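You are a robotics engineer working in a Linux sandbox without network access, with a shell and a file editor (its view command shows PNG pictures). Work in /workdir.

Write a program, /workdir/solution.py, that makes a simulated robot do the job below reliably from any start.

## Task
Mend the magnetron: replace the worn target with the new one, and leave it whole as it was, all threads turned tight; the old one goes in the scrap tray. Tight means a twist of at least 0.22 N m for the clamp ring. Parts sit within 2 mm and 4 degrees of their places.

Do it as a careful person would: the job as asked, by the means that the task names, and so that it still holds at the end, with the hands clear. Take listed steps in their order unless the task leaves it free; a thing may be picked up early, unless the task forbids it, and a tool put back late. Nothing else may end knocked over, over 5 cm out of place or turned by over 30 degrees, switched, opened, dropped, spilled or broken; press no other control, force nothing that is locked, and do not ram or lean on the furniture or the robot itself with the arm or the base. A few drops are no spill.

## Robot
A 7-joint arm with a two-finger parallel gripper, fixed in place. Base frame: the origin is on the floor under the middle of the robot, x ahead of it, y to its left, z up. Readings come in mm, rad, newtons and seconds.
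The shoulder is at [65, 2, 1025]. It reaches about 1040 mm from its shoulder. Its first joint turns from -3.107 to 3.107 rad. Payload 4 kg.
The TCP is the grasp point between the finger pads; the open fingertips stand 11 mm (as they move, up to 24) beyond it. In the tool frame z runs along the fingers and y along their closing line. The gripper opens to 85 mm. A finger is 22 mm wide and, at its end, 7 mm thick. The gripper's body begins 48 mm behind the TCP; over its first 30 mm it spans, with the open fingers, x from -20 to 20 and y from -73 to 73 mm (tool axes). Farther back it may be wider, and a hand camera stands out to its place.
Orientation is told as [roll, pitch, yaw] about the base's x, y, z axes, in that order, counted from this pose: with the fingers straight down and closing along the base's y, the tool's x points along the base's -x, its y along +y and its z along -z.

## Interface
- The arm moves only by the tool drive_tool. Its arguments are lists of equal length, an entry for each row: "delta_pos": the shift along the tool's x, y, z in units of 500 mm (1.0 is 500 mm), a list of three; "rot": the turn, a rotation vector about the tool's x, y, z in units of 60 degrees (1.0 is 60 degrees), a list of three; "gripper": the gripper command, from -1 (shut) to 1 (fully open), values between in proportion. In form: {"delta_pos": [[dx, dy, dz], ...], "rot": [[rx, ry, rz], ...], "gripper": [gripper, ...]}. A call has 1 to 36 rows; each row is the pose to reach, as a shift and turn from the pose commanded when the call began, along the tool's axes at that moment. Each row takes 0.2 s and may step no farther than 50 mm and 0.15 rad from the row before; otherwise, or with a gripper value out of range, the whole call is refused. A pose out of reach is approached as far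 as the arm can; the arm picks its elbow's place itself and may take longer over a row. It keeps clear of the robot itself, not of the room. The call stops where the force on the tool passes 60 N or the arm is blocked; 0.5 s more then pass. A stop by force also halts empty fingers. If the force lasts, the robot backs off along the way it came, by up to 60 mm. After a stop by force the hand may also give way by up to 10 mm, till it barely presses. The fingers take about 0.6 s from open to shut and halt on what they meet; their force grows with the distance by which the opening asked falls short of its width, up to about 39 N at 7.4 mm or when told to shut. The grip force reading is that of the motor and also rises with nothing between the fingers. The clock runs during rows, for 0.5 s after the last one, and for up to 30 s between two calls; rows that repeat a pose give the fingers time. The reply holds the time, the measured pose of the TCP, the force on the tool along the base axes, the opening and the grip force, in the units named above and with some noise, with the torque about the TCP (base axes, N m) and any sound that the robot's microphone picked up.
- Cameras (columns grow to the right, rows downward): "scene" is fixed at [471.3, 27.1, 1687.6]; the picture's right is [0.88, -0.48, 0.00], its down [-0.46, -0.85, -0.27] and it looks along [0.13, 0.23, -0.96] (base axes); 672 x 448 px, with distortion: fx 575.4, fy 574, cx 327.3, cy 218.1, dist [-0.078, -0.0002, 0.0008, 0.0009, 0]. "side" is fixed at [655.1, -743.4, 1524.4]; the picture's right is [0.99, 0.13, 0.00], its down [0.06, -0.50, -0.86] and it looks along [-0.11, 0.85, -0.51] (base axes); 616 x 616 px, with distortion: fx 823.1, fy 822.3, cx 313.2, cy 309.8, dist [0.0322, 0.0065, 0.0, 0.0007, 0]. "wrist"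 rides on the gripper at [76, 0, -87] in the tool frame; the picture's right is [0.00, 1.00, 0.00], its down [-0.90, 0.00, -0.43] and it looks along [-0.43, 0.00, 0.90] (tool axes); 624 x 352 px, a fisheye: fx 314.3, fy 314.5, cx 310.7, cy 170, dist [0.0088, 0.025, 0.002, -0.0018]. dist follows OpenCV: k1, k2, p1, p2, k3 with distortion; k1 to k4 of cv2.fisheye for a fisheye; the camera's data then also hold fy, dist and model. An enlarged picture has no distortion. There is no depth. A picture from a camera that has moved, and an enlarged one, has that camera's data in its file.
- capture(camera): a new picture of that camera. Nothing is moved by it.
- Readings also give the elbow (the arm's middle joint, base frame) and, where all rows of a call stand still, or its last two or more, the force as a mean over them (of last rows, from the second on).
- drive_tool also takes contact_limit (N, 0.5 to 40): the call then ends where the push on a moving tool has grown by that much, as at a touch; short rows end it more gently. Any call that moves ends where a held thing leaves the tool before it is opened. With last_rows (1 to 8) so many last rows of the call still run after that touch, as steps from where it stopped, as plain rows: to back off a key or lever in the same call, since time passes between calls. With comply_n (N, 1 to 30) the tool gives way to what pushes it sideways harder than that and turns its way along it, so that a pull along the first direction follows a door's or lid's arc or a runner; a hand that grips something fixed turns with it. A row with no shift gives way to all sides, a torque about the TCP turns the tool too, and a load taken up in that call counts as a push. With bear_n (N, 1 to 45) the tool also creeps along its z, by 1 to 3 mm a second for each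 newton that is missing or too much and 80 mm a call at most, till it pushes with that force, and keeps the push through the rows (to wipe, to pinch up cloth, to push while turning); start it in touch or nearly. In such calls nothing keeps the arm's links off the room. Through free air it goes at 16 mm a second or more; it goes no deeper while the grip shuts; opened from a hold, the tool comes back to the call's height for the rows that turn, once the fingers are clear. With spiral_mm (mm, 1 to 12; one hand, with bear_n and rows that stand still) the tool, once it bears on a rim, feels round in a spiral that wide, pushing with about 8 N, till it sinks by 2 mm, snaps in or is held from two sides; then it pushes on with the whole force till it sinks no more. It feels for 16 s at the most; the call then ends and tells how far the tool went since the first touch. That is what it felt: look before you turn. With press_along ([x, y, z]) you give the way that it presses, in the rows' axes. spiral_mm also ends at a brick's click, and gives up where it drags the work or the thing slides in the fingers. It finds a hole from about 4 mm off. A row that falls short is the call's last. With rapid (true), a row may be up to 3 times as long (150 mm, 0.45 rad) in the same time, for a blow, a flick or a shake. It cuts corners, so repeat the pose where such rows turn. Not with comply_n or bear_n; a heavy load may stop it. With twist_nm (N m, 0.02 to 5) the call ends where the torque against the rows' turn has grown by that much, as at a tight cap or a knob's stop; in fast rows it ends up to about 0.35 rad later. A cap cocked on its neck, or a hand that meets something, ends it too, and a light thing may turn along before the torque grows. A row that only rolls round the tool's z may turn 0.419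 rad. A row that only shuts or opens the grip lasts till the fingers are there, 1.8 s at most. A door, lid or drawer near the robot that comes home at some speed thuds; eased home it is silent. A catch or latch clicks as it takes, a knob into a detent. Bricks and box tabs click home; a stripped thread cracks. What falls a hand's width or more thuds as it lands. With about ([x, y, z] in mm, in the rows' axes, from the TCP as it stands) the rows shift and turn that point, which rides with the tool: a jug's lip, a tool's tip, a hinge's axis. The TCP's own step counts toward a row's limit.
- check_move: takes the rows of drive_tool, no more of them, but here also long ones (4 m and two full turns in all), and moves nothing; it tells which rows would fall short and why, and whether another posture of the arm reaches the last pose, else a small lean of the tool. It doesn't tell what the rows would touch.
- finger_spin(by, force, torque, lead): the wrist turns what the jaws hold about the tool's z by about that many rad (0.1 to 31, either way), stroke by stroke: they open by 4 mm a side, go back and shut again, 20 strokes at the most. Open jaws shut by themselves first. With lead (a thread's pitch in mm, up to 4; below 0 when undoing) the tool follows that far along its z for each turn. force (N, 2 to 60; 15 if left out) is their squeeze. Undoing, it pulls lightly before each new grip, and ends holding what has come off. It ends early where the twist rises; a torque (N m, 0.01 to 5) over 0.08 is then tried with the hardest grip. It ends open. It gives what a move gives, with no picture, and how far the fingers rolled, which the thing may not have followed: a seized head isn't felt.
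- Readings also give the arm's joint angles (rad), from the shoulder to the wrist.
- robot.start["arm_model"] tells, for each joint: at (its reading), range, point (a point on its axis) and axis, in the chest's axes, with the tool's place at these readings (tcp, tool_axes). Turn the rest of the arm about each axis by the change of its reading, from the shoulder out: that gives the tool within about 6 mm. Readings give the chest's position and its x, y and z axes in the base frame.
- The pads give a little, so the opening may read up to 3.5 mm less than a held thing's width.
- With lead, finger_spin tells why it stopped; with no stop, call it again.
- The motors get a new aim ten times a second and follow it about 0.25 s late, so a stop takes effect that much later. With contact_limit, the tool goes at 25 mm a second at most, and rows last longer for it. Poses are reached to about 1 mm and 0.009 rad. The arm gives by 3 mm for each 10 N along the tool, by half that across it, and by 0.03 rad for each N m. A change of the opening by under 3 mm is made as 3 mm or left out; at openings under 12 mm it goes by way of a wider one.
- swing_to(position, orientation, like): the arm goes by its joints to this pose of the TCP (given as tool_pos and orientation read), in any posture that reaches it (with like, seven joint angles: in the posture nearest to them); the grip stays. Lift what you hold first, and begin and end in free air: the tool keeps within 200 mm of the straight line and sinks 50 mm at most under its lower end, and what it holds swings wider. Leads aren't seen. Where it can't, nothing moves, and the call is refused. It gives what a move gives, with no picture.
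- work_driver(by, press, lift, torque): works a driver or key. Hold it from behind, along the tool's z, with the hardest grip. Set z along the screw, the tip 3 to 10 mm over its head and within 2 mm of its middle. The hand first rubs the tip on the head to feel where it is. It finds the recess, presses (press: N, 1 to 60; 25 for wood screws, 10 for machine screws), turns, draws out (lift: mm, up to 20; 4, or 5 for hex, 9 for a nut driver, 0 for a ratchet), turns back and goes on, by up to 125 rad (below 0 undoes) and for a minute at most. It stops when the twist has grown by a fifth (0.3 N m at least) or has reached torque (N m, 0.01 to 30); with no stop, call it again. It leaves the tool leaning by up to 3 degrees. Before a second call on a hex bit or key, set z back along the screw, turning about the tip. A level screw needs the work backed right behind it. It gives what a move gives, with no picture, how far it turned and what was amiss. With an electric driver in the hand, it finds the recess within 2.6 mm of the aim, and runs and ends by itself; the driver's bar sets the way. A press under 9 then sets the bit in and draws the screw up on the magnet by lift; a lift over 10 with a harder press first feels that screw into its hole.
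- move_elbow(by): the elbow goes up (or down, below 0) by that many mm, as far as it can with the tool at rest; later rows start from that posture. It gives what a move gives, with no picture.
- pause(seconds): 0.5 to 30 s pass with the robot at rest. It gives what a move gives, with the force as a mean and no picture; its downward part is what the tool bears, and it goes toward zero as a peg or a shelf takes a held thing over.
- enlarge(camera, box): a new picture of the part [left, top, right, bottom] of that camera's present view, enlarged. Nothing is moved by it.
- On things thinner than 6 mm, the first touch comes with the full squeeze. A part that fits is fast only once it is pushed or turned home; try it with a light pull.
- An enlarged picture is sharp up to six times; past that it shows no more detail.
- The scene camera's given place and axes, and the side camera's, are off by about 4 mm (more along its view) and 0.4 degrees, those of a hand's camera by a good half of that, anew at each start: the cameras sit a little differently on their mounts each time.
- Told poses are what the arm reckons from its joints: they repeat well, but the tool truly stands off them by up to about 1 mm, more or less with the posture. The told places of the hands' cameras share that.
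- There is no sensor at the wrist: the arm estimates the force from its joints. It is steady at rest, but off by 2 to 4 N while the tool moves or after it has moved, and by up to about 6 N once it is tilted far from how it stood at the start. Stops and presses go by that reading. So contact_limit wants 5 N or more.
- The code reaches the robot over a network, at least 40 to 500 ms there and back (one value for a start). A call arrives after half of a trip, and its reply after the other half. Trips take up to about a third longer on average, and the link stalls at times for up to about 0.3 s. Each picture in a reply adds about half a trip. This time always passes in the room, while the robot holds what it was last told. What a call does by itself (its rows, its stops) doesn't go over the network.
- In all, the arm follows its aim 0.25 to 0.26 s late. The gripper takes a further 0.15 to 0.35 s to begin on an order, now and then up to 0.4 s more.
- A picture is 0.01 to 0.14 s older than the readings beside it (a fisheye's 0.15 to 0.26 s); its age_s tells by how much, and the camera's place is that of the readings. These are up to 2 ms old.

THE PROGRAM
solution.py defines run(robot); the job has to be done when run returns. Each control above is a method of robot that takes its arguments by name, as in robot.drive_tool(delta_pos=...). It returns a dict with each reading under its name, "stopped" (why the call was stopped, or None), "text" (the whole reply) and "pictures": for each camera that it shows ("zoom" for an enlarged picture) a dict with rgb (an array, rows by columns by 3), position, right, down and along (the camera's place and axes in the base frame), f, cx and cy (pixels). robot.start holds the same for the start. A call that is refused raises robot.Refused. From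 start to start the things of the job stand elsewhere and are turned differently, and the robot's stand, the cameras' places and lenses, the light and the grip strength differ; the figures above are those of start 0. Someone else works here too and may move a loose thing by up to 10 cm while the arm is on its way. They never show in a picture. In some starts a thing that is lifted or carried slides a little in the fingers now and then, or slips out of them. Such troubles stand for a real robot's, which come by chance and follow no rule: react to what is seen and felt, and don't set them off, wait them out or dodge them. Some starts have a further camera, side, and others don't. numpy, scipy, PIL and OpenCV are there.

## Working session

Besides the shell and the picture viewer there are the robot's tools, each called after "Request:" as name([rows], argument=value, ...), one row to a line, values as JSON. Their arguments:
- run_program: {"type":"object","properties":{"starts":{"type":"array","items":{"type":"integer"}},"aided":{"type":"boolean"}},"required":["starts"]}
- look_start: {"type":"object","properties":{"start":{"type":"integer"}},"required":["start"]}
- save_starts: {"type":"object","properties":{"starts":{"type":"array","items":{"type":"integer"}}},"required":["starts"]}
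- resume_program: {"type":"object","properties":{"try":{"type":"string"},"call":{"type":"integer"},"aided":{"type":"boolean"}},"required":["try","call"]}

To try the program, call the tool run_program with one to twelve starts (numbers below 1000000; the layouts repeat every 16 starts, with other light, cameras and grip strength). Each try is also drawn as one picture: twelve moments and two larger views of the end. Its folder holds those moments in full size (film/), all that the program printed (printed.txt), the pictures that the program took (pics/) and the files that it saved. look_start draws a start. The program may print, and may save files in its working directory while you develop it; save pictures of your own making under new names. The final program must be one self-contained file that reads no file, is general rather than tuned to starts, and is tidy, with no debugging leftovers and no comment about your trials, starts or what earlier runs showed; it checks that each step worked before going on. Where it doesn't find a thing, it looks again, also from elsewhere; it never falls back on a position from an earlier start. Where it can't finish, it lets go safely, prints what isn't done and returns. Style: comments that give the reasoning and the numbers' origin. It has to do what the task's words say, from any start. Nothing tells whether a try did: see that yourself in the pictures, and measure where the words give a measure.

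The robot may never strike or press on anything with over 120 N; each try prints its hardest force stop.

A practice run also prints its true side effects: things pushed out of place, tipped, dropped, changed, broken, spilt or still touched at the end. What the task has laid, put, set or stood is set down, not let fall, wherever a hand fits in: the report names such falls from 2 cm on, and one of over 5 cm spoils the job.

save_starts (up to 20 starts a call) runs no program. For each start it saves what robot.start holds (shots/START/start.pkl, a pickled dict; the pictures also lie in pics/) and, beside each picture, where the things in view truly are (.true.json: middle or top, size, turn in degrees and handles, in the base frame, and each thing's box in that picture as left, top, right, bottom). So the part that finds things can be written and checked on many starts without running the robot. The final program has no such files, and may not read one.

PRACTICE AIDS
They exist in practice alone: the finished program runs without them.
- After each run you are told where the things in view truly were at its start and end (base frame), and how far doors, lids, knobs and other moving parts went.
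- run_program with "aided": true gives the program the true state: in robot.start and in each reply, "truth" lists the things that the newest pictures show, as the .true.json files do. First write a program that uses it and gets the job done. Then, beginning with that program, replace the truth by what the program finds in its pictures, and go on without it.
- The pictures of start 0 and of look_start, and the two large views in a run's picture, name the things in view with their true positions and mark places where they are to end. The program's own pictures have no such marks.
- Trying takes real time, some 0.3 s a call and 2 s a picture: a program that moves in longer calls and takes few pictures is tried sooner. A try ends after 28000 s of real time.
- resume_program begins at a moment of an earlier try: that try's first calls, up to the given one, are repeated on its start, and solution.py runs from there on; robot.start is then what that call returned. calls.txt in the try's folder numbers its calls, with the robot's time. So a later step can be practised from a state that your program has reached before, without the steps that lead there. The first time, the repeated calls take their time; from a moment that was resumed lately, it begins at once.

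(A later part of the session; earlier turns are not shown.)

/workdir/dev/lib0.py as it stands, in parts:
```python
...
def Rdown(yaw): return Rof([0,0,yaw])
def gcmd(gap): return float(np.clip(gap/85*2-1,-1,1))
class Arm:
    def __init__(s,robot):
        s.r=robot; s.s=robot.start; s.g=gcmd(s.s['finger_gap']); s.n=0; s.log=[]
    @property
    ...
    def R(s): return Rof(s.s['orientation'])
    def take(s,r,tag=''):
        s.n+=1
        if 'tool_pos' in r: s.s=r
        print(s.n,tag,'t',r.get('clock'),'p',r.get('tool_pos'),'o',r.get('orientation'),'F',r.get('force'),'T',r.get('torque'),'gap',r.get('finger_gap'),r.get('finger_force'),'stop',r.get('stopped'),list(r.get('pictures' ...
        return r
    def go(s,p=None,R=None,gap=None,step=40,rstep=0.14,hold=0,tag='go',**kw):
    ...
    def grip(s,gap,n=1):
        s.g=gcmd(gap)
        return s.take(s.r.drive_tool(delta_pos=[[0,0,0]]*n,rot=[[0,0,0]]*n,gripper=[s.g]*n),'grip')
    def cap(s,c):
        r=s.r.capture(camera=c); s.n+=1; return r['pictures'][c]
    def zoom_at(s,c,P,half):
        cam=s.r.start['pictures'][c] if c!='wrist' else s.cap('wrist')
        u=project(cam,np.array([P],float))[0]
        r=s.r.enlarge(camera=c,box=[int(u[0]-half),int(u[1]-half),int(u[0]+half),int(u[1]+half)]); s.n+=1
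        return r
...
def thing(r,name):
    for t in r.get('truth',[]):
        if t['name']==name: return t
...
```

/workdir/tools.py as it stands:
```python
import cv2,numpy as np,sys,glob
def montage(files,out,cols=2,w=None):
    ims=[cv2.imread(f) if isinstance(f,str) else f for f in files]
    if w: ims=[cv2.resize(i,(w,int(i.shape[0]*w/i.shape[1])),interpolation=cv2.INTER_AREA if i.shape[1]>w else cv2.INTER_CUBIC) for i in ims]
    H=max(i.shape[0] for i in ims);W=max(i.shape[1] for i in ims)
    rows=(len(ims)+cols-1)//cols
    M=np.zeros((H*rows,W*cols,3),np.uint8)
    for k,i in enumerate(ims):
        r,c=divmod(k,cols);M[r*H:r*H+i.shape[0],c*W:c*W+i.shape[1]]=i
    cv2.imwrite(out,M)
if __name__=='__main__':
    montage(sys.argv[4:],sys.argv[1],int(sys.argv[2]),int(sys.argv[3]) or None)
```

View /workdir/tmp/a.png

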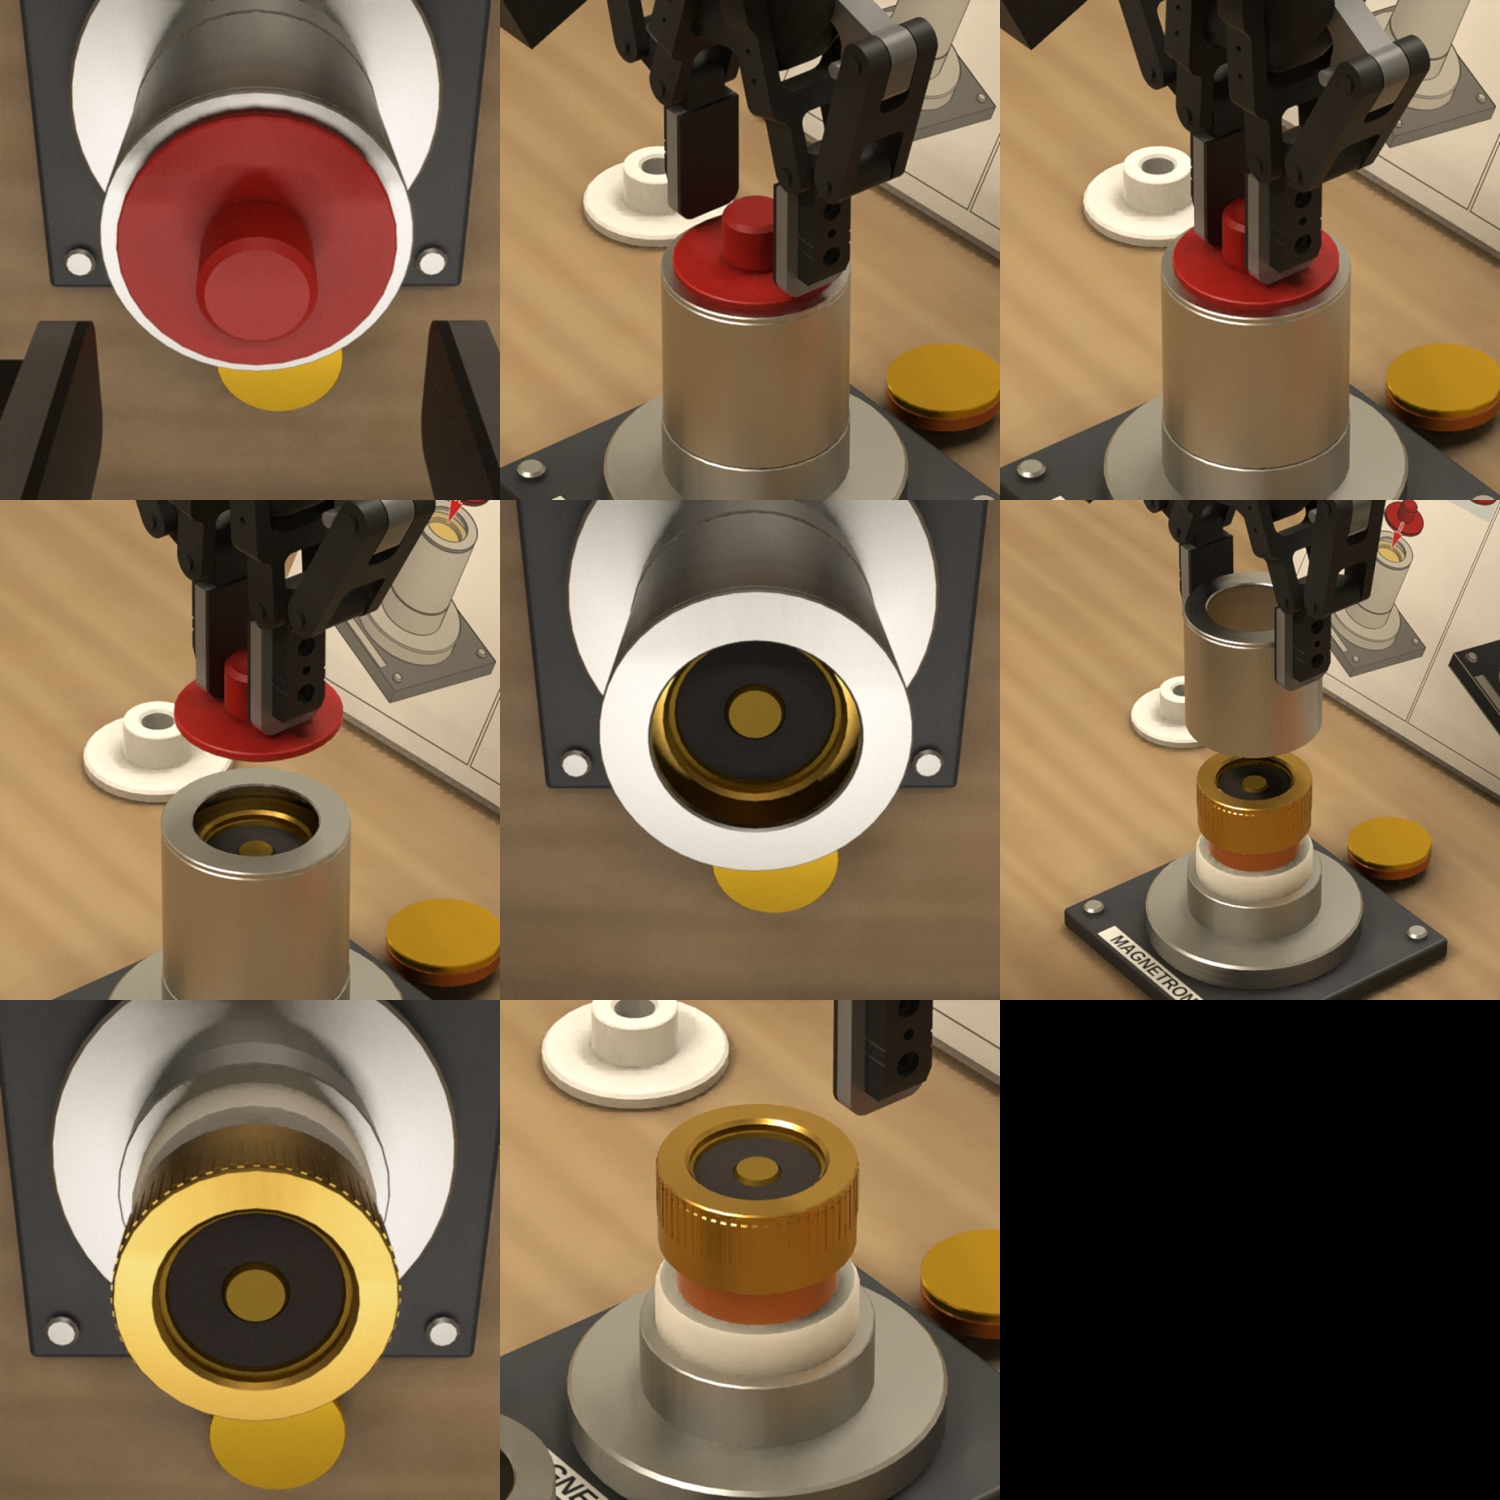

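```bash
cd /workdir; tail -5 runs/003_start0/calls.txt; cat >> dev/lib0.py <<'EOF'
def brief(r,names=('clamp ring','worn target','new target')):
    print('     ',[(t['name'],t['centre'],t['yaw'],t['tilt'],t['foot_top_z']) for t in r.get('truth',[]) if t['name'] in names])
def extra(r):
    print('     |',' | '.join(l for l in r['text'].split('\n') if not l.startswith(('clock','tool_pos','orientation','force:','torque:','finger_','elbow','chest'))))
EOF
cat > dev/e2.py <<'EOF'
def run(robot):
    a=Arm(robot)
    x,y=523.2,268.7
    yaw=np.radians(45)
    r=a.go([x,y,828],Rdown(yaw),gap=62,step=15); extra(r)
    for i in range(8):
        r=a.take(robot.finger_spin(by=-3.14,force=30,lead=-1.5),'spin'); extra(r)
        z=a.zoom_at('side',[x,y,815],40); brief(z)
        if r['finger_gap']<49: break
    print('end')
EOF
cat dev/lib0.py dev/e2.py > solution.py
```

```text
29 34.0 s drive_tool
30 36.0 s drive_tool
31 36.1 s capture
32 36.2 s enlarge
33 36.4 s enlarge
```

Request:
resume_program(try="runs/003_start0", call=33, aided=true)

```text
start 0: the program crashed; ended at 71 s after 2 calls; force stops 0; side effects: none; picture: runs/004_start0/film.png
truly, at the start (base frame, mm): new target middle [576.0, 332.0, 747.0], turned 24.0 degrees; shield middle [523.0, 269.0, 808.0], turned -45.0 degrees; dust cover middle [523.0, 269.0, 842.0], turned -45.0 degrees; scrap tray top [693.0, 198.0, 744.0], turned -45.0 degrees
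truly, at the end (base frame, mm): new target middle [576.0, 332.0, 747.0], turned 24.0 degrees; clamp ring middle [523.0, 269.0, 816.0], turned 135.0 degrees; shield middle [460.0, 177.0, 767.0], turned -45.0 degrees; dust cover middle [368.0, 269.0, 752.0], turned -38.0 degrees; worn target middle [523.0, 269.0, 817.0], turned -45.0 degrees; scrap tray top [693.0, 198.0, 744.0], turned -45.0 degrees; scrap tray middle [693.0, 198.0, 750.0], turned -45.0 degrees; magnetron leaflet middle [712.0, 435.0, 873.0], turned -42.0 degrees; white specimen carton inner wall middle [224.0, 490.0, 741.0], turned to 0.0 degrees (shut 90.0, open 0.0); white specimen carton wall top middle [205.0, 509.0, 741.0], turned to 0.0 degrees (shut 90.0, open 0.0); white specimen carton right front ear middle [261.0, 602.0, 741.0], turned to -0.0 degrees (shut 90.0, open 0.0); white specimen carton front wall middle [185.0, 529.0, 741.0], turned to -0.0 degrees (shut 90.0, open 0.0)
truly, parts that move: white specimen carton inner wall turns from 90 (shut) to 0 (open) degrees: 0 at the start, 0 to 0 on the way, 0 at the end; white specimen carton wall top turns from 90 (shut) to 0 (open) degrees: 0 at the start, 0 to 0 on the way, 0 at the end; white specimen carton right front ear turns from 90 (shut) to 0 (open) degrees: -0 at the start, -0 to -0 on the way, -0 at the end; white specimen carton front wall turns from 90 (shut) to 0 (open) degrees: -0 at the start, -0 to -0 on the way, -0 at the end; white specimen carton left front ear turns from 90 (shut) to 0 (open) degrees: -0 at the start, -0 to -0 on the way, -0 at the end; white specimen carton left side turns from 90 (shut) to 0 (open) degrees: -0 at the start, -0 to -0 on the way, -0 at the end; white specimen carton right side turns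 from 90 (shut) to 0 (open) degrees: -0 at the start, -0 to -0 on the way, -0 at the end
1 go t 37.9 p [523.5, 268.2, 828.0] o [0.0, 0.002, 0.789] F [1.5, -0.7, -0.8] T [0.24, 0.33, 0.18] gap 62.5 0.0 stop None []
     | joint angles: [3.016, -1.243, 1.71, 1.508, 1.232, 1.461, 2.59] | joints allow a turn about the tool's z of: [5.76, -0.524]
2 spin t 70.5 p [522.8, 268.8, 829.5] o [-0.009, -0.01, 0.789] F [1.9, 0.1, -1.1] T [0.02, 0.4, -0.05] gap 70.5 0.0 stop None []
     | mean force: [1.98, 0.01, -0.76] | joint angles: [3.011, -1.265, 1.667, 1.527, 1.274, 1.487, 2.562] | fingers rolled: -3.142 | strokes: 3
Traceback (most recent call last):
  File "solution.py", line 66, in run
    z=a.zoom_at('side',[x,y,815],40); brief(z)
  File "solution.py", line 35, in zoom_at
    cam=s.r.start['pictures'][c] if c!='wrist' else s.cap('wrist')
        ~~~~~~~~~~~~~~~~~~~~~^^^
KeyError: 'side'
```

```bash
cd /workdir; python3 - <<'EOF'
s=open('dev/lib0.py').read()
s=s.replace("cam=s.r.start['pictures'][c] if c!='wrist' else s.cap('wrist')","""if c=='wrist' or c not in s.cams: s.cams[c]=s.cap(c)
        cam=s.cams[c]""").replace("s.n=0; s.log=[]","s.n=0; s.log=[]; s.cams=dict(s.s.get('pictures',{}))")
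open('dev/lib0.py','w').write(s)
EOF
cat dev/lib0.py dev/e2.py > solution.py
```

```text
(no output)
```

Request:
resume_program(try="runs/003_start0", call=33, aided=true)

```text
start 0: the program ran to its end; ended at 290 s after 18 calls; force stops 0; side effects: none; picture: runs/005_start0/film.png
truly, at the start (base frame, mm): new target middle [576.0, 332.0, 747.0], turned 24.0 degrees; shield middle [523.0, 269.0, 808.0], turned -45.0 degrees; dust cover middle [523.0, 269.0, 842.0], turned -45.0 degrees; scrap tray top [693.0, 198.0, 744.0], turned -45.0 degrees
truly, at the end (base frame, mm): new target middle [576.0, 332.0, 747.0], turned 24.0 degrees; clamp ring middle [523.0, 269.0, 818.0], turned -46.0 degrees; shield middle [460.0, 177.0, 767.0], turned -45.0 degrees; dust cover middle [368.0, 269.0, 752.0], turned -38.0 degrees; worn target middle [523.0, 269.0, 817.0], turned -45.0 degrees; scrap tray top [693.0, 198.0, 744.0], turned -45.0 degrees; scrap tray middle [693.0, 198.0, 750.0], turned -45.0 degrees; magnetron leaflet middle [712.0, 435.0, 873.0], turned -42.0 degrees; white specimen carton inner wall middle [224.0, 490.0, 741.0], turned to 0.0 degrees (shut 90.0, open 0.0); white specimen carton wall top middle [205.0, 509.0, 741.0], turned to 0.0 degrees (shut 90.0, open 0.0); white specimen carton right front ear middle [261.0, 602.0, 741.0], turned to -0.0 degrees (shut 90.0, open 0.0); white specimen carton front wall middle [185.0, 529.0, 741.0], turned to -0.0 degrees (shut 90.0, open 0.0)
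truly, parts that move: white specimen carton inner wall turns from 90 (shut) to 0 (open) degrees: 0 at the start, 0 to 0 on the way, 0 at the end; white specimen carton wall top turns from 90 (shut) to 0 (open) degrees: 0 at the start, 0 to 0 on the way, 0 at the end; white specimen carton right front ear turns from 90 (shut) to 0 (open) degrees: -0 at the start, -0 to -0 on the way, -0 at the end; white specimen carton front wall turns from 90 (shut) to 0 (open) degrees: -0 at the start, -0 to -0 on the way, -0 at the end
165.3 p [523.3, 269.0, 831.7] o [0.01, 0.005, 0.791] F [2.7, -0.5, -0.7] T [0.05, 0.51, -0.07] gap 70.5 0.1 stop None []
     | mean force: [2.41, -0.3, -0.49] | joint angles: [3.012, -1.295, 1.627, 1.496, 1.281, 1.536, 2.578] | fingers rolled: -3.142 | strokes: 3
      [('new target', [576.0, 332.0, 747.0], 24.0, 0, [740.0, 754.0]), ('clamp ring', [523.0, 269.0, 817.0], -45.0, 0, [806.0, 829.0]), ('worn target', [523.0, 269.0, 817.0], -45.0, 0, [810.0, 824.0])]
11 spin t 197.2 p [523.5, 269.3, 832.6] o [0.0, 0.009, 0.794] F [-0.2, -0.9, 2.0] T [0.2, 0.04, -0.07] gap 70.5 0.1 stop None []
     | mean force: [-0.04, -0.86, 2.04] | joint angles: [3.019, -1.295, 1.625, 1.494, 1.286, 1.546, 2.574] | fingers rolled: -3.142 | strokes: 3
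      [('new target', [576.0, 332.0, 747.0], 24.0, 0, [740.0, 754.0]), ('clamp ring', [523.0, 269.0, 818.0], 135.0, 0, [806.0, 829.0]), ('worn target', [523.0, 269.0, 817.0], -45.0, 0, [810.0, 824.0])]
13 spin t 229.3 p [523.0, 268.8, 834.0] o [-0.003, 0.005, 0.792] F [0.5, 0.0, -1.3] T [0.04, 0.23, 0.08] gap 70.5 0.0 stop None []
     | mean force: [0.48, 0.1, -1.49] | joint angles: [3.018, -1.293, 1.621, 1.501, 1.29, 1.548, 2.569] | fingers rolled: -3.142 | strokes: 3
      [('new target', [576.0, 332.0, 747.0], 24.0, 0, [740.0, 754.0]), ('clamp ring', [523.0, 269.0, 818.0], -45.0, 0, [807.0, 830.0]), ('worn target', [523.0, 269.0, 817.0], -45.0, 0, [810.0, 824.0])]
15 spin t 267.7 p [521.0, 266.7, 836.7] o [0.002, 0.005, 0.798] F [-0.3, -0.2, -0.9] T [0.04, 0.1, -0.07] gap 70.5 0.0 stop None []
     | mean force: [-0.3, -0.28, -0.73] | joint angles: [3.011, -1.302, 1.597, 1.506, 1.297, 1.567, 2.569] | fingers rolled: -3.142 | strokes: 4
      [('new target', [576.0, 332.0, 747.0], 24.0, 0, [740.0, 754.0]), ('clamp ring', [523.0, 269.0, 818.0], -42.0, 0, [807.0, 830.0]), ('worn target', [523.0, 269.0, 817.0], -45.0, 0, [810.0, 824.0])]
17 spin t 289.4 p [523.7, 267.1, 838.2] o [0.005, 0.006, -1.156] F [0.4, -0.7, -0.1] T [0.19, 0.08, 0.04] gap 70.5 0.1 stop it turns too hard, or the strokes slip, at about 1.11 N m []
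     | mean force: [0.5, -0.72, 0.04] | joint angles: [3.021, -1.143, 1.822, 1.508, 1.121, 1.361, 0.698] | fingers rolled: -0.122 | strokes: 2 | stopped: it turns too hard, or the strokes slip, at about 1.11 N m
      [('new target', [576.0, 332.0, 747.0], 24.0, 0, [740.0, 754.0]), ('clamp ring', [523.0, 269.0, 818.0], -46.0, 0, [807.0, 830.0]), ('worn target', [523.0, 269.0, 817.0], -45.0, 0, [810.0, 824.0])]
end
```

```bash
cd /workdir; cut -c1-200 runs/005_start0/printed.txt | head -16; cat runs/005_start0/calls.txt | tail -20; f=($(ls runs/005_start0/pics/*zoom*.png)); python3 tools.py tmp/a.png 4 380 ${f[@]: -8}
```

```text
1 go t 37.9 p [523.5, 268.2, 828.0] o [0.0, 0.002, 0.789] F [1.5, -0.7, -0.8] T [0.24, 0.33, 0.18] gap 62.5 0.0 stop None []
     | joint angles: [3.016, -1.243, 1.71, 1.508, 1.232, 1.461, 2.59] | joints allow a turn about the tool's z of: [5.76, -0.524]
2 spin t 70.5 p [522.8, 268.8, 829.5] o [-0.009, -0.01, 0.789] F [1.9, 0.1, -1.1] T [0.02, 0.4, -0.05] gap 70.5 0.0 stop None []
     | mean force: [1.98, 0.01, -0.76] | joint angles: [3.011, -1.265, 1.667, 1.527, 1.274, 1.487, 2.562] | fingers rolled: -3.142 | strokes: 3
      [('new target', [576.0, 332.0, 747.0], 24.0, 0, [740.0, 754.0]), ('clamp ring', [523.0, 269.0, 816.0], 135.0, 0, [804.0, 827.0]), ('worn target', [523.0, 269.0, 817.0], -45.0, 0, [810.0, 824.0])
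5 spin t 102.2 p [523.4, 269.1, 830.0] o [0.018, -0.012, 0.79] F [1.6, -1.3, 1.6] T [0.27, 0.37, -0.11] gap 70.5 0.1 stop None []
     | mean force: [1.49, -1.64, 1.63] | joint angles: [3.0, -1.286, 1.639, 1.515, 1.276, 1.503, 2.578] | fingers rolled: -3.142 | strokes: 3
      [('new target', [576.0, 332.0, 747.0], 24.0, 0, [740.0, 754.0]), ('clamp ring', [523.0, 269.0, 816.0], -45.0, 0, [805.0, 828.0]), ('worn target', [523.0, 269.0, 817.0], -45.0, 0, [810.0, 824.0])
7 spin t 133.5 p [522.9, 268.5, 830.9] o [0.007, -0.009, 0.789] F [-1.3, -0.6, -0.8] T [0.1, -0.04, 0.03] gap 70.5 0.0 stop None []
     | mean force: [-1.35, -0.6, -0.68] | joint angles: [3.004, -1.29, 1.632, 1.518, 1.286, 1.517, 2.566] | fingers rolled: -3.142 | strokes: 3
      [('new target', [576.0, 332.0, 747.0], 24.0, 0, [740.0, 754.0]), ('clamp ring', [523.0, 269.0, 817.0], 135.0, 0, [805.0, 828.0]), ('worn target', [523.0, 269.0, 817.0], -45.0, 0, [810.0, 824.0])
9 spin t 165.3 p [523.3, 269.0, 831.7] o [0.01, 0.005, 0.791] F [2.7, -0.5, -0.7] T [0.05, 0.51, -0.07] gap 70.5 0.1 stop None []
     | mean force: [2.41, -0.3, -0.49] | joint angles: [3.012, -1.295, 1.627, 1.496, 1.281, 1.536, 2.578] | fingers rolled: -3.142 | strokes: 3
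      [('new target', [576.0, 332.0, 747.0], 24.0, 0, [740.0, 754.0]), ('clamp ring', [523.0, 269.0, 817.0], -45.0, 0, [806.0, 829.0]), ('worn target', [523.0, 269.0, 817.0], -45.0, 0, [810.0, 824.0])
11 spin t 197.2 p [523.5, 269.3, 832.6] o [0.0, 0.009, 0.794] F [-0.2, -0.9, 2.0] T [0.2, 0.04, -0.07] gap 70.5 0.1 stop None []
     | mean force: [-0.04, -0.86, 2.04] | joint angles: [3.019, -1.295, 1.625, 1.494, 1.286, 1.546, 2.574] | fingers rolled: -3.142 | strokes: 3
32 36.2 s enlarge
33 36.4 s enlarge
34 37.9 s drive_tool
35 70.5 s finger_spin
36 70.6 s capture
37 70.8 s enlarge
38 102.2 s finger_spin
39 102.3 s enlarge
40 133.5 s finger_spin
41 133.6 s enlarge
42 165.3 s finger_spin
43 165.4 s enlarge
44 197.2 s finger_spin
45 197.3 s enlarge
46 229.3 s finger_spin
47 229.4 s enlarge
48 267.7 s finger_spin
49 267.8 s enlarge
50 289.4 s finger_spin
51 289.5 s enlarge
```

View /workdir/tmp/a.png

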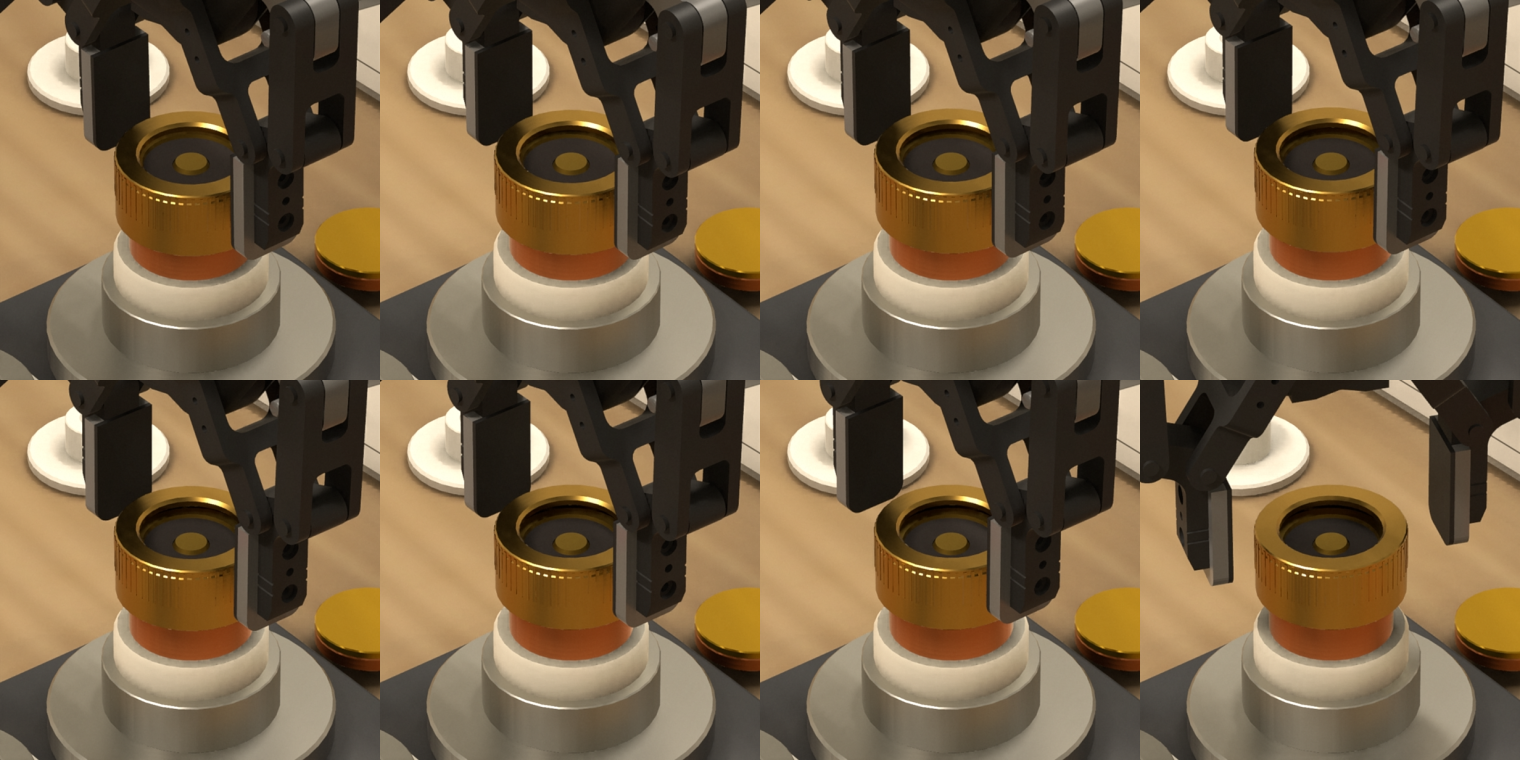

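```bash
cd /workdir; cat > dev/e3.py <<'EOF'
def run(robot):
    a=Arm(robot)
    x,y=523.2,268.8
    yaw=np.radians(45)
    r=a.go([x,y,831],Rdown(yaw),gap=62,step=15); extra(r)
    a.grip(0)
    for i in range(8):
        r=a.take(robot.drive_tool(delta_pos=[[0,0,-1.5/500],[0,0,-1.5/500],[0,0,-1.5/500]],rot=[[0,0,0]]*3,gripper=[-1]*3),'pull'); 
        if r['force'][2]<-25: break
    z=a.zoom_at('side',[x,y,815],40); brief(z)
    print('end'+'.'*1500)
EOF
cat dev/lib0.py dev/e3.py > solution.py
```

```text
(no output)
```

Request:
resume_program(try="runs/005_start0", call=47, aided=true)

```text
start 0: the program ran to its end; ended at 242 s after 12 calls; force stops 0; side effects: head ring is still touched; picture: runs/006_start0/film.png
truly, at the start (base frame, mm): new target middle [576.0, 332.0, 747.0], turned 24.0 degrees; shield middle [523.0, 269.0, 808.0], turned -45.0 degrees; dust cover middle [523.0, 269.0, 842.0], turned -45.0 degrees; scrap tray top [693.0, 198.0, 744.0], turned -45.0 degrees
truly, at the end (base frame, mm): new target middle [576.0, 332.0, 747.0], turned 24.0 degrees; clamp ring middle [524.0, 268.0, 830.0], turned -45.0 degrees; shield middle [460.0, 177.0, 767.0], turned -45.0 degrees; dust cover middle [368.0, 269.0, 752.0], turned -38.0 degrees; worn target middle [523.0, 269.0, 817.0], turned -45.0 degrees; scrap tray top [693.0, 198.0, 744.0], turned -45.0 degrees; scrap tray middle [693.0, 198.0, 750.0], turned -45.0 degrees; magnetron leaflet middle [712.0, 435.0, 873.0], turned -42.0 degrees; white specimen carton inner wall middle [224.0, 490.0, 741.0], turned to 0.0 degrees (shut 90.0, open 0.0); white specimen carton wall top middle [205.0, 509.0, 741.0], turned to 0.0 degrees (shut 90.0, open 0.0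); white specimen carton right front ear middle [261.0, 602.0, 741.0], turned to -0.0 degrees (shut 90.0, open 0.0); white specimen carton front wall middle [185.0, 529.0, 741.0], turned to -0.0 degrees (shut 90.0, open 0.0)
truly, parts that move: white specimen carton inner wall turns from 90 (shut) to 0 (open) degrees: 0 at the start, 0 to 0 on the way, 0 at the end; white specimen carton wall top turns from 90 (shut) to 0 (open) degrees: 0 at the start, 0 to 0 on the way, 0 at the end; white specimen carton right front ear turns from 90 (shut) to 0 (open) degrees: -0 at the start, -0 to -0 on the way, -0 at the end; white specimen carton front wall turns from 90 (shut) to 0 (open) degrees: -0 at the start, -0 to -0 on the way, -0 at the end
p None []
5 pull t 236.1 p [523.3, 268.8, 834.9] o [0.0, -0.002, 0.789] F [0.3, -0.1, -1.4] T [0.13, 0.09, -0.03] gap 46.8 38.4 stop None []
6 pull t 237.3 p [523.3, 268.9, 836.7] o [0.0, -0.002, 0.789] F [0.6, -0.2, -2.4] T [0.15, 0.2, 0.02] gap 46.8 38.8 stop None []
7 pull t 238.5 p [523.2, 269.0, 838.4] o [0.0, -0.002, 0.789] F [0.7, -0.7, -2.3] T [0.18, 0.11, -0.07] gap 46.8 38.6 stop None []
8 pull t 239.7 p [523.1, 269.0, 840.2] o [0.0, -0.002, 0.789] F [0.3, 0.1, -2.5] T [0.06, 0.13, -0.05] gap 46.8 39.2 stop None []
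9 pull t 240.9 p [523.1, 268.9, 841.8] o [0.0, -0.002, 0.789] F [0.8, 0.1, -2.9] T [0.05, 0.15, -0.1] gap 46.8 38.2 stop None []
10 pull t 242.1 p [523.9, 268.6, 843.1] o [0.0, -0.002, 0.789] F [-0.1, 1.0, -2.0] T [-0.07, -0.11, -0.11] gap 46.8 38.2 stop None []
      [('new target', [576.0, 332.0, 747.0], 24.0, 0, [740.0, 754.0]), ('clamp ring', [524.0, 268.0, 830.0], -45.0, 0, [818.0, 842.0]), ('worn target', [523.0, 269.0, 817.0], -45.0, 0, [810.0, 824.0])]
end............................................................................................................................................................................................................................................................................................................................................................................................................................................................................................................................................................................................................................................................................................................................................................................................................................................................................................................................................................................................................................................................................................................................................................................................................................................................................................................................................................................................................................................................................................................................................................
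```

```bash
cd /workdir; d=$(ls -d runs/* | tail -1); echo $d; cut -c1-220 $d/printed.txt
```

```text
runs/006_start0
1 go t 230.8 p [523.1, 268.8, 830.9] o [-0.003, 0.005, 0.792] F [0.5, -0.2, -0.8] T [0.17, 0.13, 0.25] gap 62.5 0.0 stop None []
     | joint angles: [3.018, -1.297, 1.623, 1.503, 1.293, 1.543, 2.567] | joints allow a turn about the tool's z of: [5.76, -0.524]
2 grip t 232.5 p [523.3, 268.9, 831.2] o [0.002, -0.003, 0.789] F [0.1, 1.0, -0.4] T [0.09, 0.17, 0.03] gap 46.8 38.8 stop None []
3 pull t 233.7 p [523.3, 268.9, 831.2] o [0.002, -0.002, 0.789] F [0.4, 0.2, -2.8] T [0.2, 0.21, -0.01] gap 46.8 38.8 stop None []
4 pull t 234.9 p [523.2, 269.0, 834.2] o [0.0, -0.002, 0.789] F [0.2, -0.2, -1.5] T [0.18, 0.09, 0.01] gap 46.8 38.6 stop None []
5 pull t 236.1 p [523.3, 268.8, 834.9] o [0.0, -0.002, 0.789] F [0.3, -0.1, -1.4] T [0.13, 0.09, -0.03] gap 46.8 38.4 stop None []
6 pull t 237.3 p [523.3, 268.9, 836.7] o [0.0, -0.002, 0.789] F [0.6, -0.2, -2.4] T [0.15, 0.2, 0.02] gap 46.8 38.8 stop None []
7 pull t 238.5 p [523.2, 269.0, 838.4] o [0.0, -0.002, 0.789] F [0.7, -0.7, -2.3] T [0.18, 0.11, -0.07] gap 46.8 38.6 stop None []
8 pull t 239.7 p [523.1, 269.0, 840.2] o [0.0, -0.002, 0.789] F [0.3, 0.1, -2.5] T [0.06, 0.13, -0.05] gap 46.8 39.2 stop None []
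9 pull t 240.9 p [523.1, 268.9, 841.8] o [0.0, -0.002, 0.789] F [0.8, 0.1, -2.9] T [0.05, 0.15, -0.1] gap 46.8 38.2 stop None []
10 pull t 242.1 p [523.9, 268.6, 843.1] o [0.0, -0.002, 0.789] F [-0.1, 1.0, -2.0] T [-0.07, -0.11, -0.11] gap 46.8 38.2 stop None []
      [('new target', [576.0, 332.0, 747.0], 24.0, 0, [740.0, 754.0]), ('clamp ring', [524.0, 268.0, 830.0], -45.0, 0, [818.0, 842.0]), ('worn target', [523.0, 269.0, 817.0], -45.0, 0, [810.0, 824.0])]
end.........................................................................................................................................................................................................................
```

```bash
cd /workdir; cat > dev/lib1.py <<'EOF'
class Arm2(Arm):
    def __init__(s,robot):
        super().__init__(robot); s.sync()
    def sync(s): s.cp=s.p; s.cR=s.R
    def take(s,r,tag=''):
        s.n+=1
        if 'tool_pos' in r: s.s=r
        print(s.n,tag,'t',r.get('clock'),r.get('tool_pos'),r.get('orientation'),'F',r.get('force'),'T',r.get('torque'),'g',r.get('finger_gap'),r.get('finger_force'),(r.get('stopped') or '')[:90], [l for l in r['text'].split('\n') if 'sound' in l or 'hear' in l] or '')
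        return r
    def rows(s,poses,grips=None,tag='go',**kw):
        grips=grips or [s.g]*len(poses)
        r=s.take(s.r.drive_tool(delta_pos=[list(s.cR.T@(p-s.cp)/500) for p,R in poses],rot=[list(Rot.from_matrix(s.cR.T@R).as_rotvec()/np.radians(60)) for p,R in poses],gripper=grips,**kw),tag)
        if r['stopped'] or 'bear_n' in kw or 'comply_n' in kw: s.sync()
        else: s.cp,s.cR=poses[-1]
        return r
    def go(s,p=None,R=None,gap=None,step=40,rstep=0.14,hold=0,tag='go',**kw):
        p=s.cp if p is None else np.array(p,float); R=s.cR if R is None else R
        if gap is not None: s.g=gcmd(gap)
        while True:
            d=p-s.cp; w=Rot.from_matrix(s.cR.T@R).as_rotvec()
            n=int(max(1,np.ceil(np.linalg.norm(d)/step),np.ceil(np.linalg.norm(w)/rstep)))
            m=min(n,36-hold)
            f=[(i+1)/n for i in range(m)]; f+= [f[-1]]*hold
            r=s.rows([(s.cp+d*a,s.cR@Rot.from_rotvec(w*a).as_matrix()) for a in f],tag=tag,**kw)
            if m==n or r['stopped']: return r
    def roll(s,ang,dz=0,rstep=0.3,tag='roll',**kw):
        n=int(np.ceil(abs(ang)/rstep)); f=[(i+1)/n for i in range(n)]
        r=s.take(s.r.drive_tool(delta_pos=[[0,0,dz*a/500] for a in f],rot=[[0,0,ang*a/np.radians(60)] for a in f],gripper=[s.g]*n,**kw),tag)
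        if r['stopped'] or 'bear_n' in kw or 'comply_n' in kw: s.sync()
        else: s.cp=s.cp+s.cR[:,2]*dz; s.cR=s.cR@Rot.from_rotvec([0,0,ang]).as_matrix()
        return r
    def err(s,p=None,R=None):
        p=s.cp if p is None else p; R=s.cR if R is None else R
        print('      err',np.round(s.p-p,1),np.round(Rot.from_matrix(s.R@R.T).as_rotvec(),3))
EOF
cat > dev/e4.py <<'EOF'
def run(robot):
    a=Arm2(robot)
    P=np.array([400,250,950.]); az=np.arctan2(250,340)
    yaw=az-np.pi/2
    r=a.take(robot.swing_to(position=list(P),orientation=[0,0,yaw],like=[az,0.6,0,1.5,0,1.1,np.pi-az+yaw]),'swing'); extra(r); a.cp=P; a.cR=Rdown(yaw); a.err()
    for i in range(3): a.take(robot.pause(seconds=1),'pause')
    for d in ([0,0,-50],[0,0,-10],[0,0,-2],[30,0,0],[2,0,0],[.5,0,0],[.5,0,0],[.5,0,0],[-.5,0,0],[-.5,0,0],[-.5,0,0],[0,.5,0],[0,.5,0],[0,-.5,0],[0,-.5,0],[0,0,-20]):
        a.go(a.cp+d,step=20); a.err()
        a.go(hold=2,tag='hold'); a.err()
    for gap in (0,20,38,47,56,70,85):
        a.go([380,270,785],gap=gap)
        r=a.go([380,270,740],step=3,contact_limit=5); 
        r=a.take(robot.pause(seconds=0.5),'pause')
    extra(r)
    print('end'+'.'*1500)
EOF
cat dev/lib0.py dev/lib1.py dev/e4.py > solution.py
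```

```text
(no output)
```

Request:
run_program(starts=[0], aided=true)

```text
start 0: the program ran to its end; ended at 78 s after 57 calls; force stops 0; side effects: none; picture: runs/007_start0/film.png
truly, at the start (base frame, mm): new target middle [576.0, 332.0, 747.0], turned 24.0 degrees; shield middle [523.0, 269.0, 808.0], turned -45.0 degrees; dust cover middle [523.0, 269.0, 842.0], turned -45.0 degrees; scrap tray top [693.0, 198.0, 744.0], turned -45.0 degrees
truly, at the end (base frame, mm): new target middle [576.0, 332.0, 747.0], turned 24.0 degrees; shield middle [523.0, 269.0, 808.0], turned -45.0 degrees; dust cover middle [523.0, 269.0, 842.0], turned -45.0 degrees; scrap tray top [693.0, 198.0, 744.0], turned -45.0 degrees; white specimen carton inner wall middle [224.0, 490.0, 741.0], turned to 0.0 degrees (shut 90.0, open 0.0); white specimen carton wall top middle [205.0, 509.0, 741.0], turned to 0.0 degrees (shut 90.0, open 0.0); scrap tray middle [693.0, 198.0, 750.0], turned -45.0 degrees; white specimen carton front wall middle [185.0, 529.0, 741.0], turned to -0.0 degrees (shut 90.0, open 0.0); white specimen carton left front ear middle [112.0, 453.0, 741.0], turned to -0.0 degrees (shut 90.0, open 0.0); white specimen carton right front ear middle [261.0, 602.0, 741.0], turned to -0.0 degrees (shut 90.0, open 0.0); magnetron leaflet middle [712.0, 435.0, 873.0], turned -42.0 degrees; white specimen carton middle [111.0, 603.0, 741.0], turned 45.0 degrees; white specimen carton left side middle [36.0, 529.0, 741.0], turned to -0.0 degrees (shut 90.0, open 0.0); chip carrier middle [263.0, 702.0, 749.0], turned -41.0 degrees
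truly, parts that move: white specimen carton inner wall turns from 90 (shut) to 0 (open) degrees: 0 at the start, 0 to 0 on the way, 0 at the end; white specimen carton wall top turns from 90 (shut) to 0 (open) degrees: 0 at the start, 0 to 0 on the way, 0 at the end; white specimen carton front wall turns from 90 (shut) to 0 (open) degrees: -0 at the start, -0 to -0 on the way, -0 at the end; white specimen carton left front ear turns from 90 (shut) to 0 (open) degrees: -0 at the start, -0 to -0 on the way, -0 at the end; white specimen carton right front ear turns from 90 (shut) to 0 (open) degrees: -0 at the start, -0 to -0 on the way, -0 at the end; white specimen carton left side turns from 90 (shut) to 0 (open) degrees: -0 at the start, -0 to -0 on the way, -0 at the end
, 1.6] T [0.37, 0.21, -0.01] g 56.0 0.4  
52 go t 68.3 [379.4, 269.9, 785.0] [0.0, 0.002, -0.937] F [3.0, -1.2, 1.3] T [0.33, 0.41, -0.01] g 70.0 0.1  
53 go t 71.2 [379.5, 270.2, 756.2] [0.0, 0.002, -0.937] F [3.1, -0.6, 2.0] T [0.24, 0.49, 0.03] g 70.0 0.0 stopped in row 12: the force on the tool changed by as much as was asked; the commanded po 
54 pause t 72.3 [379.5, 269.4, 756.2] [0.0, 0.002, -0.937] F [3.4, -0.2, 1.9] T [0.23, 0.48, 0.03] g 70.0 0.1  
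55 go t 73.6 [380.0, 269.4, 785.0] [0.0, 0.002, -0.937] F [-0.9, -2.0, -1.1] T [0.38, -0.11, -0.09] g 85.2 0.1  
56 go t 76.9 [380.6, 269.8, 750.9] [0.0, 0.002, -0.937] F [-0.2, -1.3, 1.2] T [0.37, 0.13, 0.21] g 85.2 0.1 stopped in row 13: the force on the tool changed by as much as was asked; the commanded po 
57 pause t 78.0 [380.6, 269.8, 750.9] [0.0, 0.002, -0.937] F [-0.2, -1.4, 1.0] T [0.36, 0.14, 0.19] g 85.2 0.1  
     | mean force: [-0.26, -1.34, 1.08] | joint angles: [0.648, 0.724, -0.068, 1.953, 0.096, 0.469, 1.419]
end............................................................................................................................................................................................................................................................................................................................................................................................................................................................................................................................................................................................................................................................................................................................................................................................................................................................................................................................................................................................................................................................................................................................................................................................................................................................................................................................................................................................................................................................................................................................................................
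```

```bash
cd /workdir; d=$(ls -d runs/* | tail -1); echo $d; (head -6 $d/printed.txt; grep err $d/printed.txt | paste - - ; tail -23 $d/printed.txt | grep -v " go t.*\] g [0-9.]* [0-9.]*  $") | cut -c1-170
```

```text
runs/007_start0
1 swing t 4.2 [400.0, 250.4, 949.6] [-0.003, -0.002, -0.938] F [1.0, -0.8, 1.5] T [0.27, 0.1, 0.07] g 85.2 0.1  
     | joint angles: [0.604, 0.37, -0.038, 1.728, 0.017, 1.047, 1.555]
      err [ 0.   0.4 -0.4] [-0.003  0.001 -0.001]
2 pause t 5.8 [400.0, 250.5, 950.0] [-0.003, -0.002, -0.938] F [1.0, -0.6, 1.7] T [0.23, 0.1, 0.08] g 85.2 0.0  
3 pause t 7.4 [400.0, 250.5, 950.0] [-0.003, -0.002, -0.938] F [1.0, -0.7, 1.7] T [0.26, 0.12, 0.07] g 85.2 0.1  
4 pause t 9.0 [400.0, 250.5, 950.0] [-0.003, -0.002, -0.938] F [1.2, -0.8, 1.5] T [0.26, 0.14, 0.07] g 85.2 0.0  
      err [ 0.   0.4 -0.4] [-0.003  0.001 -0.001]	      err [-0.2  0.2 -0.6] [-0.005  0.003 -0.001]
      err [ 0.2  0.3 -0.2] [-0.003  0.001 -0.001]	      err [-0.1 -0.2  0.5] [-0.003  0.001 -0.001]
      err [-0.1 -0.1  0.4] [-0.003  0.001 -0.001]	      err [ 0.  -0.1 -0.2] [-0.003  0.001 -0.001]
      err [ 0.  -0.1 -0.2] [-0.003  0.001 -0.001]	      err [0.2 0.1 0. ] [-0.003  0.004 -0.001]
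      err [-0.1  0.2  0.3] [-0.003  0.001 -0.001]	      err [0.3 0.2 0.2] [-0.003  0.001 -0.001]
      err [0.1 0.2 0.2] [-0.003  0.001 -0.001]	      err [-0.4  0.2  0.2] [-0.003  0.001 -0.001]
      err [-0.4  0.2  0.2] [-0.003  0.001 -0.001]	      err [ 0.  -0.5  0.3] [-0.003  0.001 -0.001]
      err [-0.1 -0.5  0.3] [-0.003  0.001 -0.001]	      err [-0.6 -0.5  0.3] [-0.003  0.001 -0.001]
      err [-0.6 -0.5  0.3] [-0.003  0.001 -0.001]	      err [-0.1 -0.5  0.3] [-0.003  0.001 -0.001]
      err [-0.1 -0.5  0.3] [-0.003  0.001 -0.001]	      err [ 0.4 -0.4  0.3] [-0.003  0.001 -0.001]
      err [ 0.4 -0.5  0.3] [-0.003  0.001 -0.001]	      err [0.  0.3 0.1] [-0.003  0.001  0.001]
      err [0.1 0.2 0.2] [-0.004  0.002 -0.   ]	      err [ 0.1 -0.3  0.2] [-0.004  0.002 -0.   ]
      err [ 0.1 -0.3  0.2] [-0.004  0.002 -0.   ]	      err [0.5 0.1 0.3] [-0.004  0.002 -0.   ]
      err [0.4 0.1 0.1] [-0.004  0.002 -0.   ]	      err [ 0.1 -0.5  0. ] [-0.004  0.002 -0.   ]
      err [ 0.2 -0.4  0. ] [-0.004  0.002 -0.   ]	      err [0.1 0.1 0. ] [-0.004  0.002 -0.   ]
      err [0.2 0.1 0. ] [-0.004  0.002 -0.   ]	      err [-0.1 -0.6  0.6] [-0.004  0.002 -0.   ]
      err [ 0.2 -0.4 -0.3] [-0.004  0.002 -0.   ]	
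38 go t 45.9 [380.3, 270.2, 763.8] [0.0, 0.002, -0.937] F [0.3, -1.1, 1.6] T [0.25, 0.16, 0.27] g 0.0 30.6 stopped in row 9: the force on the tool changed by as much as w
39 pause t 47.0 [380.5, 270.3, 763.8] [0.0, 0.002, -0.937] F [0.7, -1.0, 1.2] T [0.28, 0.17, 0.26] g 0.0 30.5  
41 go t 50.8 [380.1, 269.6, 764.1] [0.0, 0.002, -0.937] F [0.4, -2.0, 0.6] T [0.38, 0.24, 0.28] g 20.0 0.6 stopped in row 9: the force on the tool changed by as much as w
42 pause t 51.9 [380.1, 269.7, 764.1] [0.0, 0.002, -0.937] F [0.6, -1.9, 0.2] T [0.37, 0.25, 0.27] g 20.0 0.0  
44 go t 55.8 [379.8, 270.2, 762.7] [0.0, 0.002, -0.937] F [1.1, -0.6, 0.9] T [0.24, 0.23, -0.05] g 38.0 0.2 stopped in row 10: the force on the tool changed by as much as
45 pause t 56.9 [379.8, 270.2, 762.7] [0.0, 0.002, -0.937] F [1.2, -0.7, 0.6] T [0.27, 0.23, -0.06] g 38.0 0.3  
47 go t 60.8 [379.6, 270.1, 761.4] [0.0, 0.002, -0.937] F [2.4, -0.3, 0.4] T [0.05, 0.37, 0.03] g 46.8 0.0 stopped in row 10: the force on the tool changed by as much as 
48 pause t 61.9 [379.6, 270.2, 761.5] [0.0, 0.002, -0.937] F [2.4, -0.4, 0.3] T [0.06, 0.36, 0.03] g 46.8 0.1  
50 go t 65.9 [380.8, 269.9, 759.7] [0.0, 0.002, -0.937] F [1.1, -2.3, 1.8] T [0.37, 0.2, 0.0] g 56.0 0.1 stopped in row 10: the force on the tool changed by as much as wa
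51 pause t 67.0 [380.9, 270.0, 759.7] [0.0, 0.002, -0.937] F [1.4, -2.4, 1.6] T [0.37, 0.21, -0.01] g 56.0 0.4  
53 go t 71.2 [379.5, 270.2, 756.2] [0.0, 0.002, -0.937] F [3.1, -0.6, 2.0] T [0.24, 0.49, 0.03] g 70.0 0.0 stopped in row 12: the force on the tool changed by as much as 
54 pause t 72.3 [379.5, 269.4, 756.2] [0.0, 0.002, -0.937] F [3.4, -0.2, 1.9] T [0.23, 0.48, 0.03] g 70.0 0.1  
56 go t 76.9 [380.6, 269.8, 750.9] [0.0, 0.002, -0.937] F [-0.2, -1.3, 1.2] T [0.37, 0.13, 0.21] g 85.2 0.1 stopped in row 13: the force on the tool changed by as much as
57 pause t 78.0 [380.6, 269.8, 750.9] [0.0, 0.002, -0.937] F [-0.2, -1.4, 1.0] T [0.36, 0.14, 0.19] g 85.2 0.1  
     | mean force: [-0.26, -1.34, 1.08] | joint angles: [0.648, 0.724, -0.068, 1.953, 0.096, 0.469, 1.419]
end.......................................................................................................................................................................
```

```bash
cd /workdir
cat > dev/e5.py <<'EOF'
def tip(g): return 11+np.sqrt(57.5**2-(37-(85-g)/2)**2)-44
def run(robot):
    a=Arm2(robot)
    c=np.array(thing(robot.start,'dust cover')['centre']); x,y=c[:2]
    x,y=523.2,268.8
    az=np.arctan2(y,x-60); yaw=az-np.pi/2; R=Rdown(yaw)
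    P=np.array([x,y,980.])
    r=a.take(robot.swing_to(position=list(P),orientation=[0,0,yaw],like=[az,0.6,0,1.5,0,1.1,np.pi-az+yaw]),'swing'); a.cp=P; a.cR=R
    def hand():
        r=robot.enlarge(camera='wrist',box=[190,150,430,352]); brief(r,('clamp ring','worn target','new target','shield','dust cover'))
    def put(xy,zc,gap):
        a.go([*xy,a.cp[2]]); a.go([*xy,zc+8]); a.go([*xy,zc-5],step=3,contact_limit=5); a.grip(gap); a.go([*xy,920])
    spots={k:np.array([x,y])+Rot.from_euler('z',45,degrees=True).apply(v)[:2] for k,v in dict(cover=[-110,110,0],shield=[-120,-20,0],ring=[-20,120,0]).items()}
    a.go([x,y,880],gap=40); a.go([x,y,864.5]); a.grip(0); a.go([x,y,875],step=5); a.go([x,y,900]); hand(); put(spots['cover'],774.5,40)
    a.go([x,y,920],gap=75); a.go([x,y,835]); a.grip(0); a.go([x,y,850],step=5); a.go([x,y,910]); hand(); put(spots['shield'],795,75)
    a.go([x,y,920],gap=62); a.roll(a.s['joint angles'][6]+2.7,rstep=0.4); a.go([x,y,828.5])
    tot=0
    for i in range(6):
        a.grip(0); z0=a.p[2]
        a.go(a.cp+[0,0,1.5])
        for k in range(4):
            r=a.roll(-1.35,dz=-0.215,rstep=0.2,twist_nm=0.8); tot+=1.35
            if r['stopped']: break
        a.go(a.cp+[0,0,2.0]); print('tot',tot)
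        if a.s['force'][2]>-6: break
        a.go(a.cp-[0,0,3.5]); a.grip(62); a.roll(a.s['joint angles'][6]+2.7,rstep=0.4)
    a.go(a.cp+[0,0,20],step=5); a.go([x,y,900]); a.roll(a.s['joint angles'][6]-1.57,rstep=0.4); a.go(R=R); hand()
    put(spots['ring'],764,62)
    a.go([x,y,880],gap=55); a.zoom_at('wrist',[x,y,815],70); a.zoom_at('side',[x,y,805],35)
    a.go([x,y,817.5+tip(38)]); a.grip(0); a.go([x,y,855],step=5); a.go([x,y,880]); hand(); a.zoom_at('side',[x,y,830],40)
    put([693,198],744+7.5+tip(38),55)
    a.go([x,y,920]);a.go([x,y,880]); a.zoom_at('wrist',[x,y,815],70); a.zoom_at('side',[x,y,805],35)
    print('end'+'.'*1500)
EOF
cat dev/lib0.py dev/lib1.py dev/e5.py > solution.py
```

```text
(no output)
```

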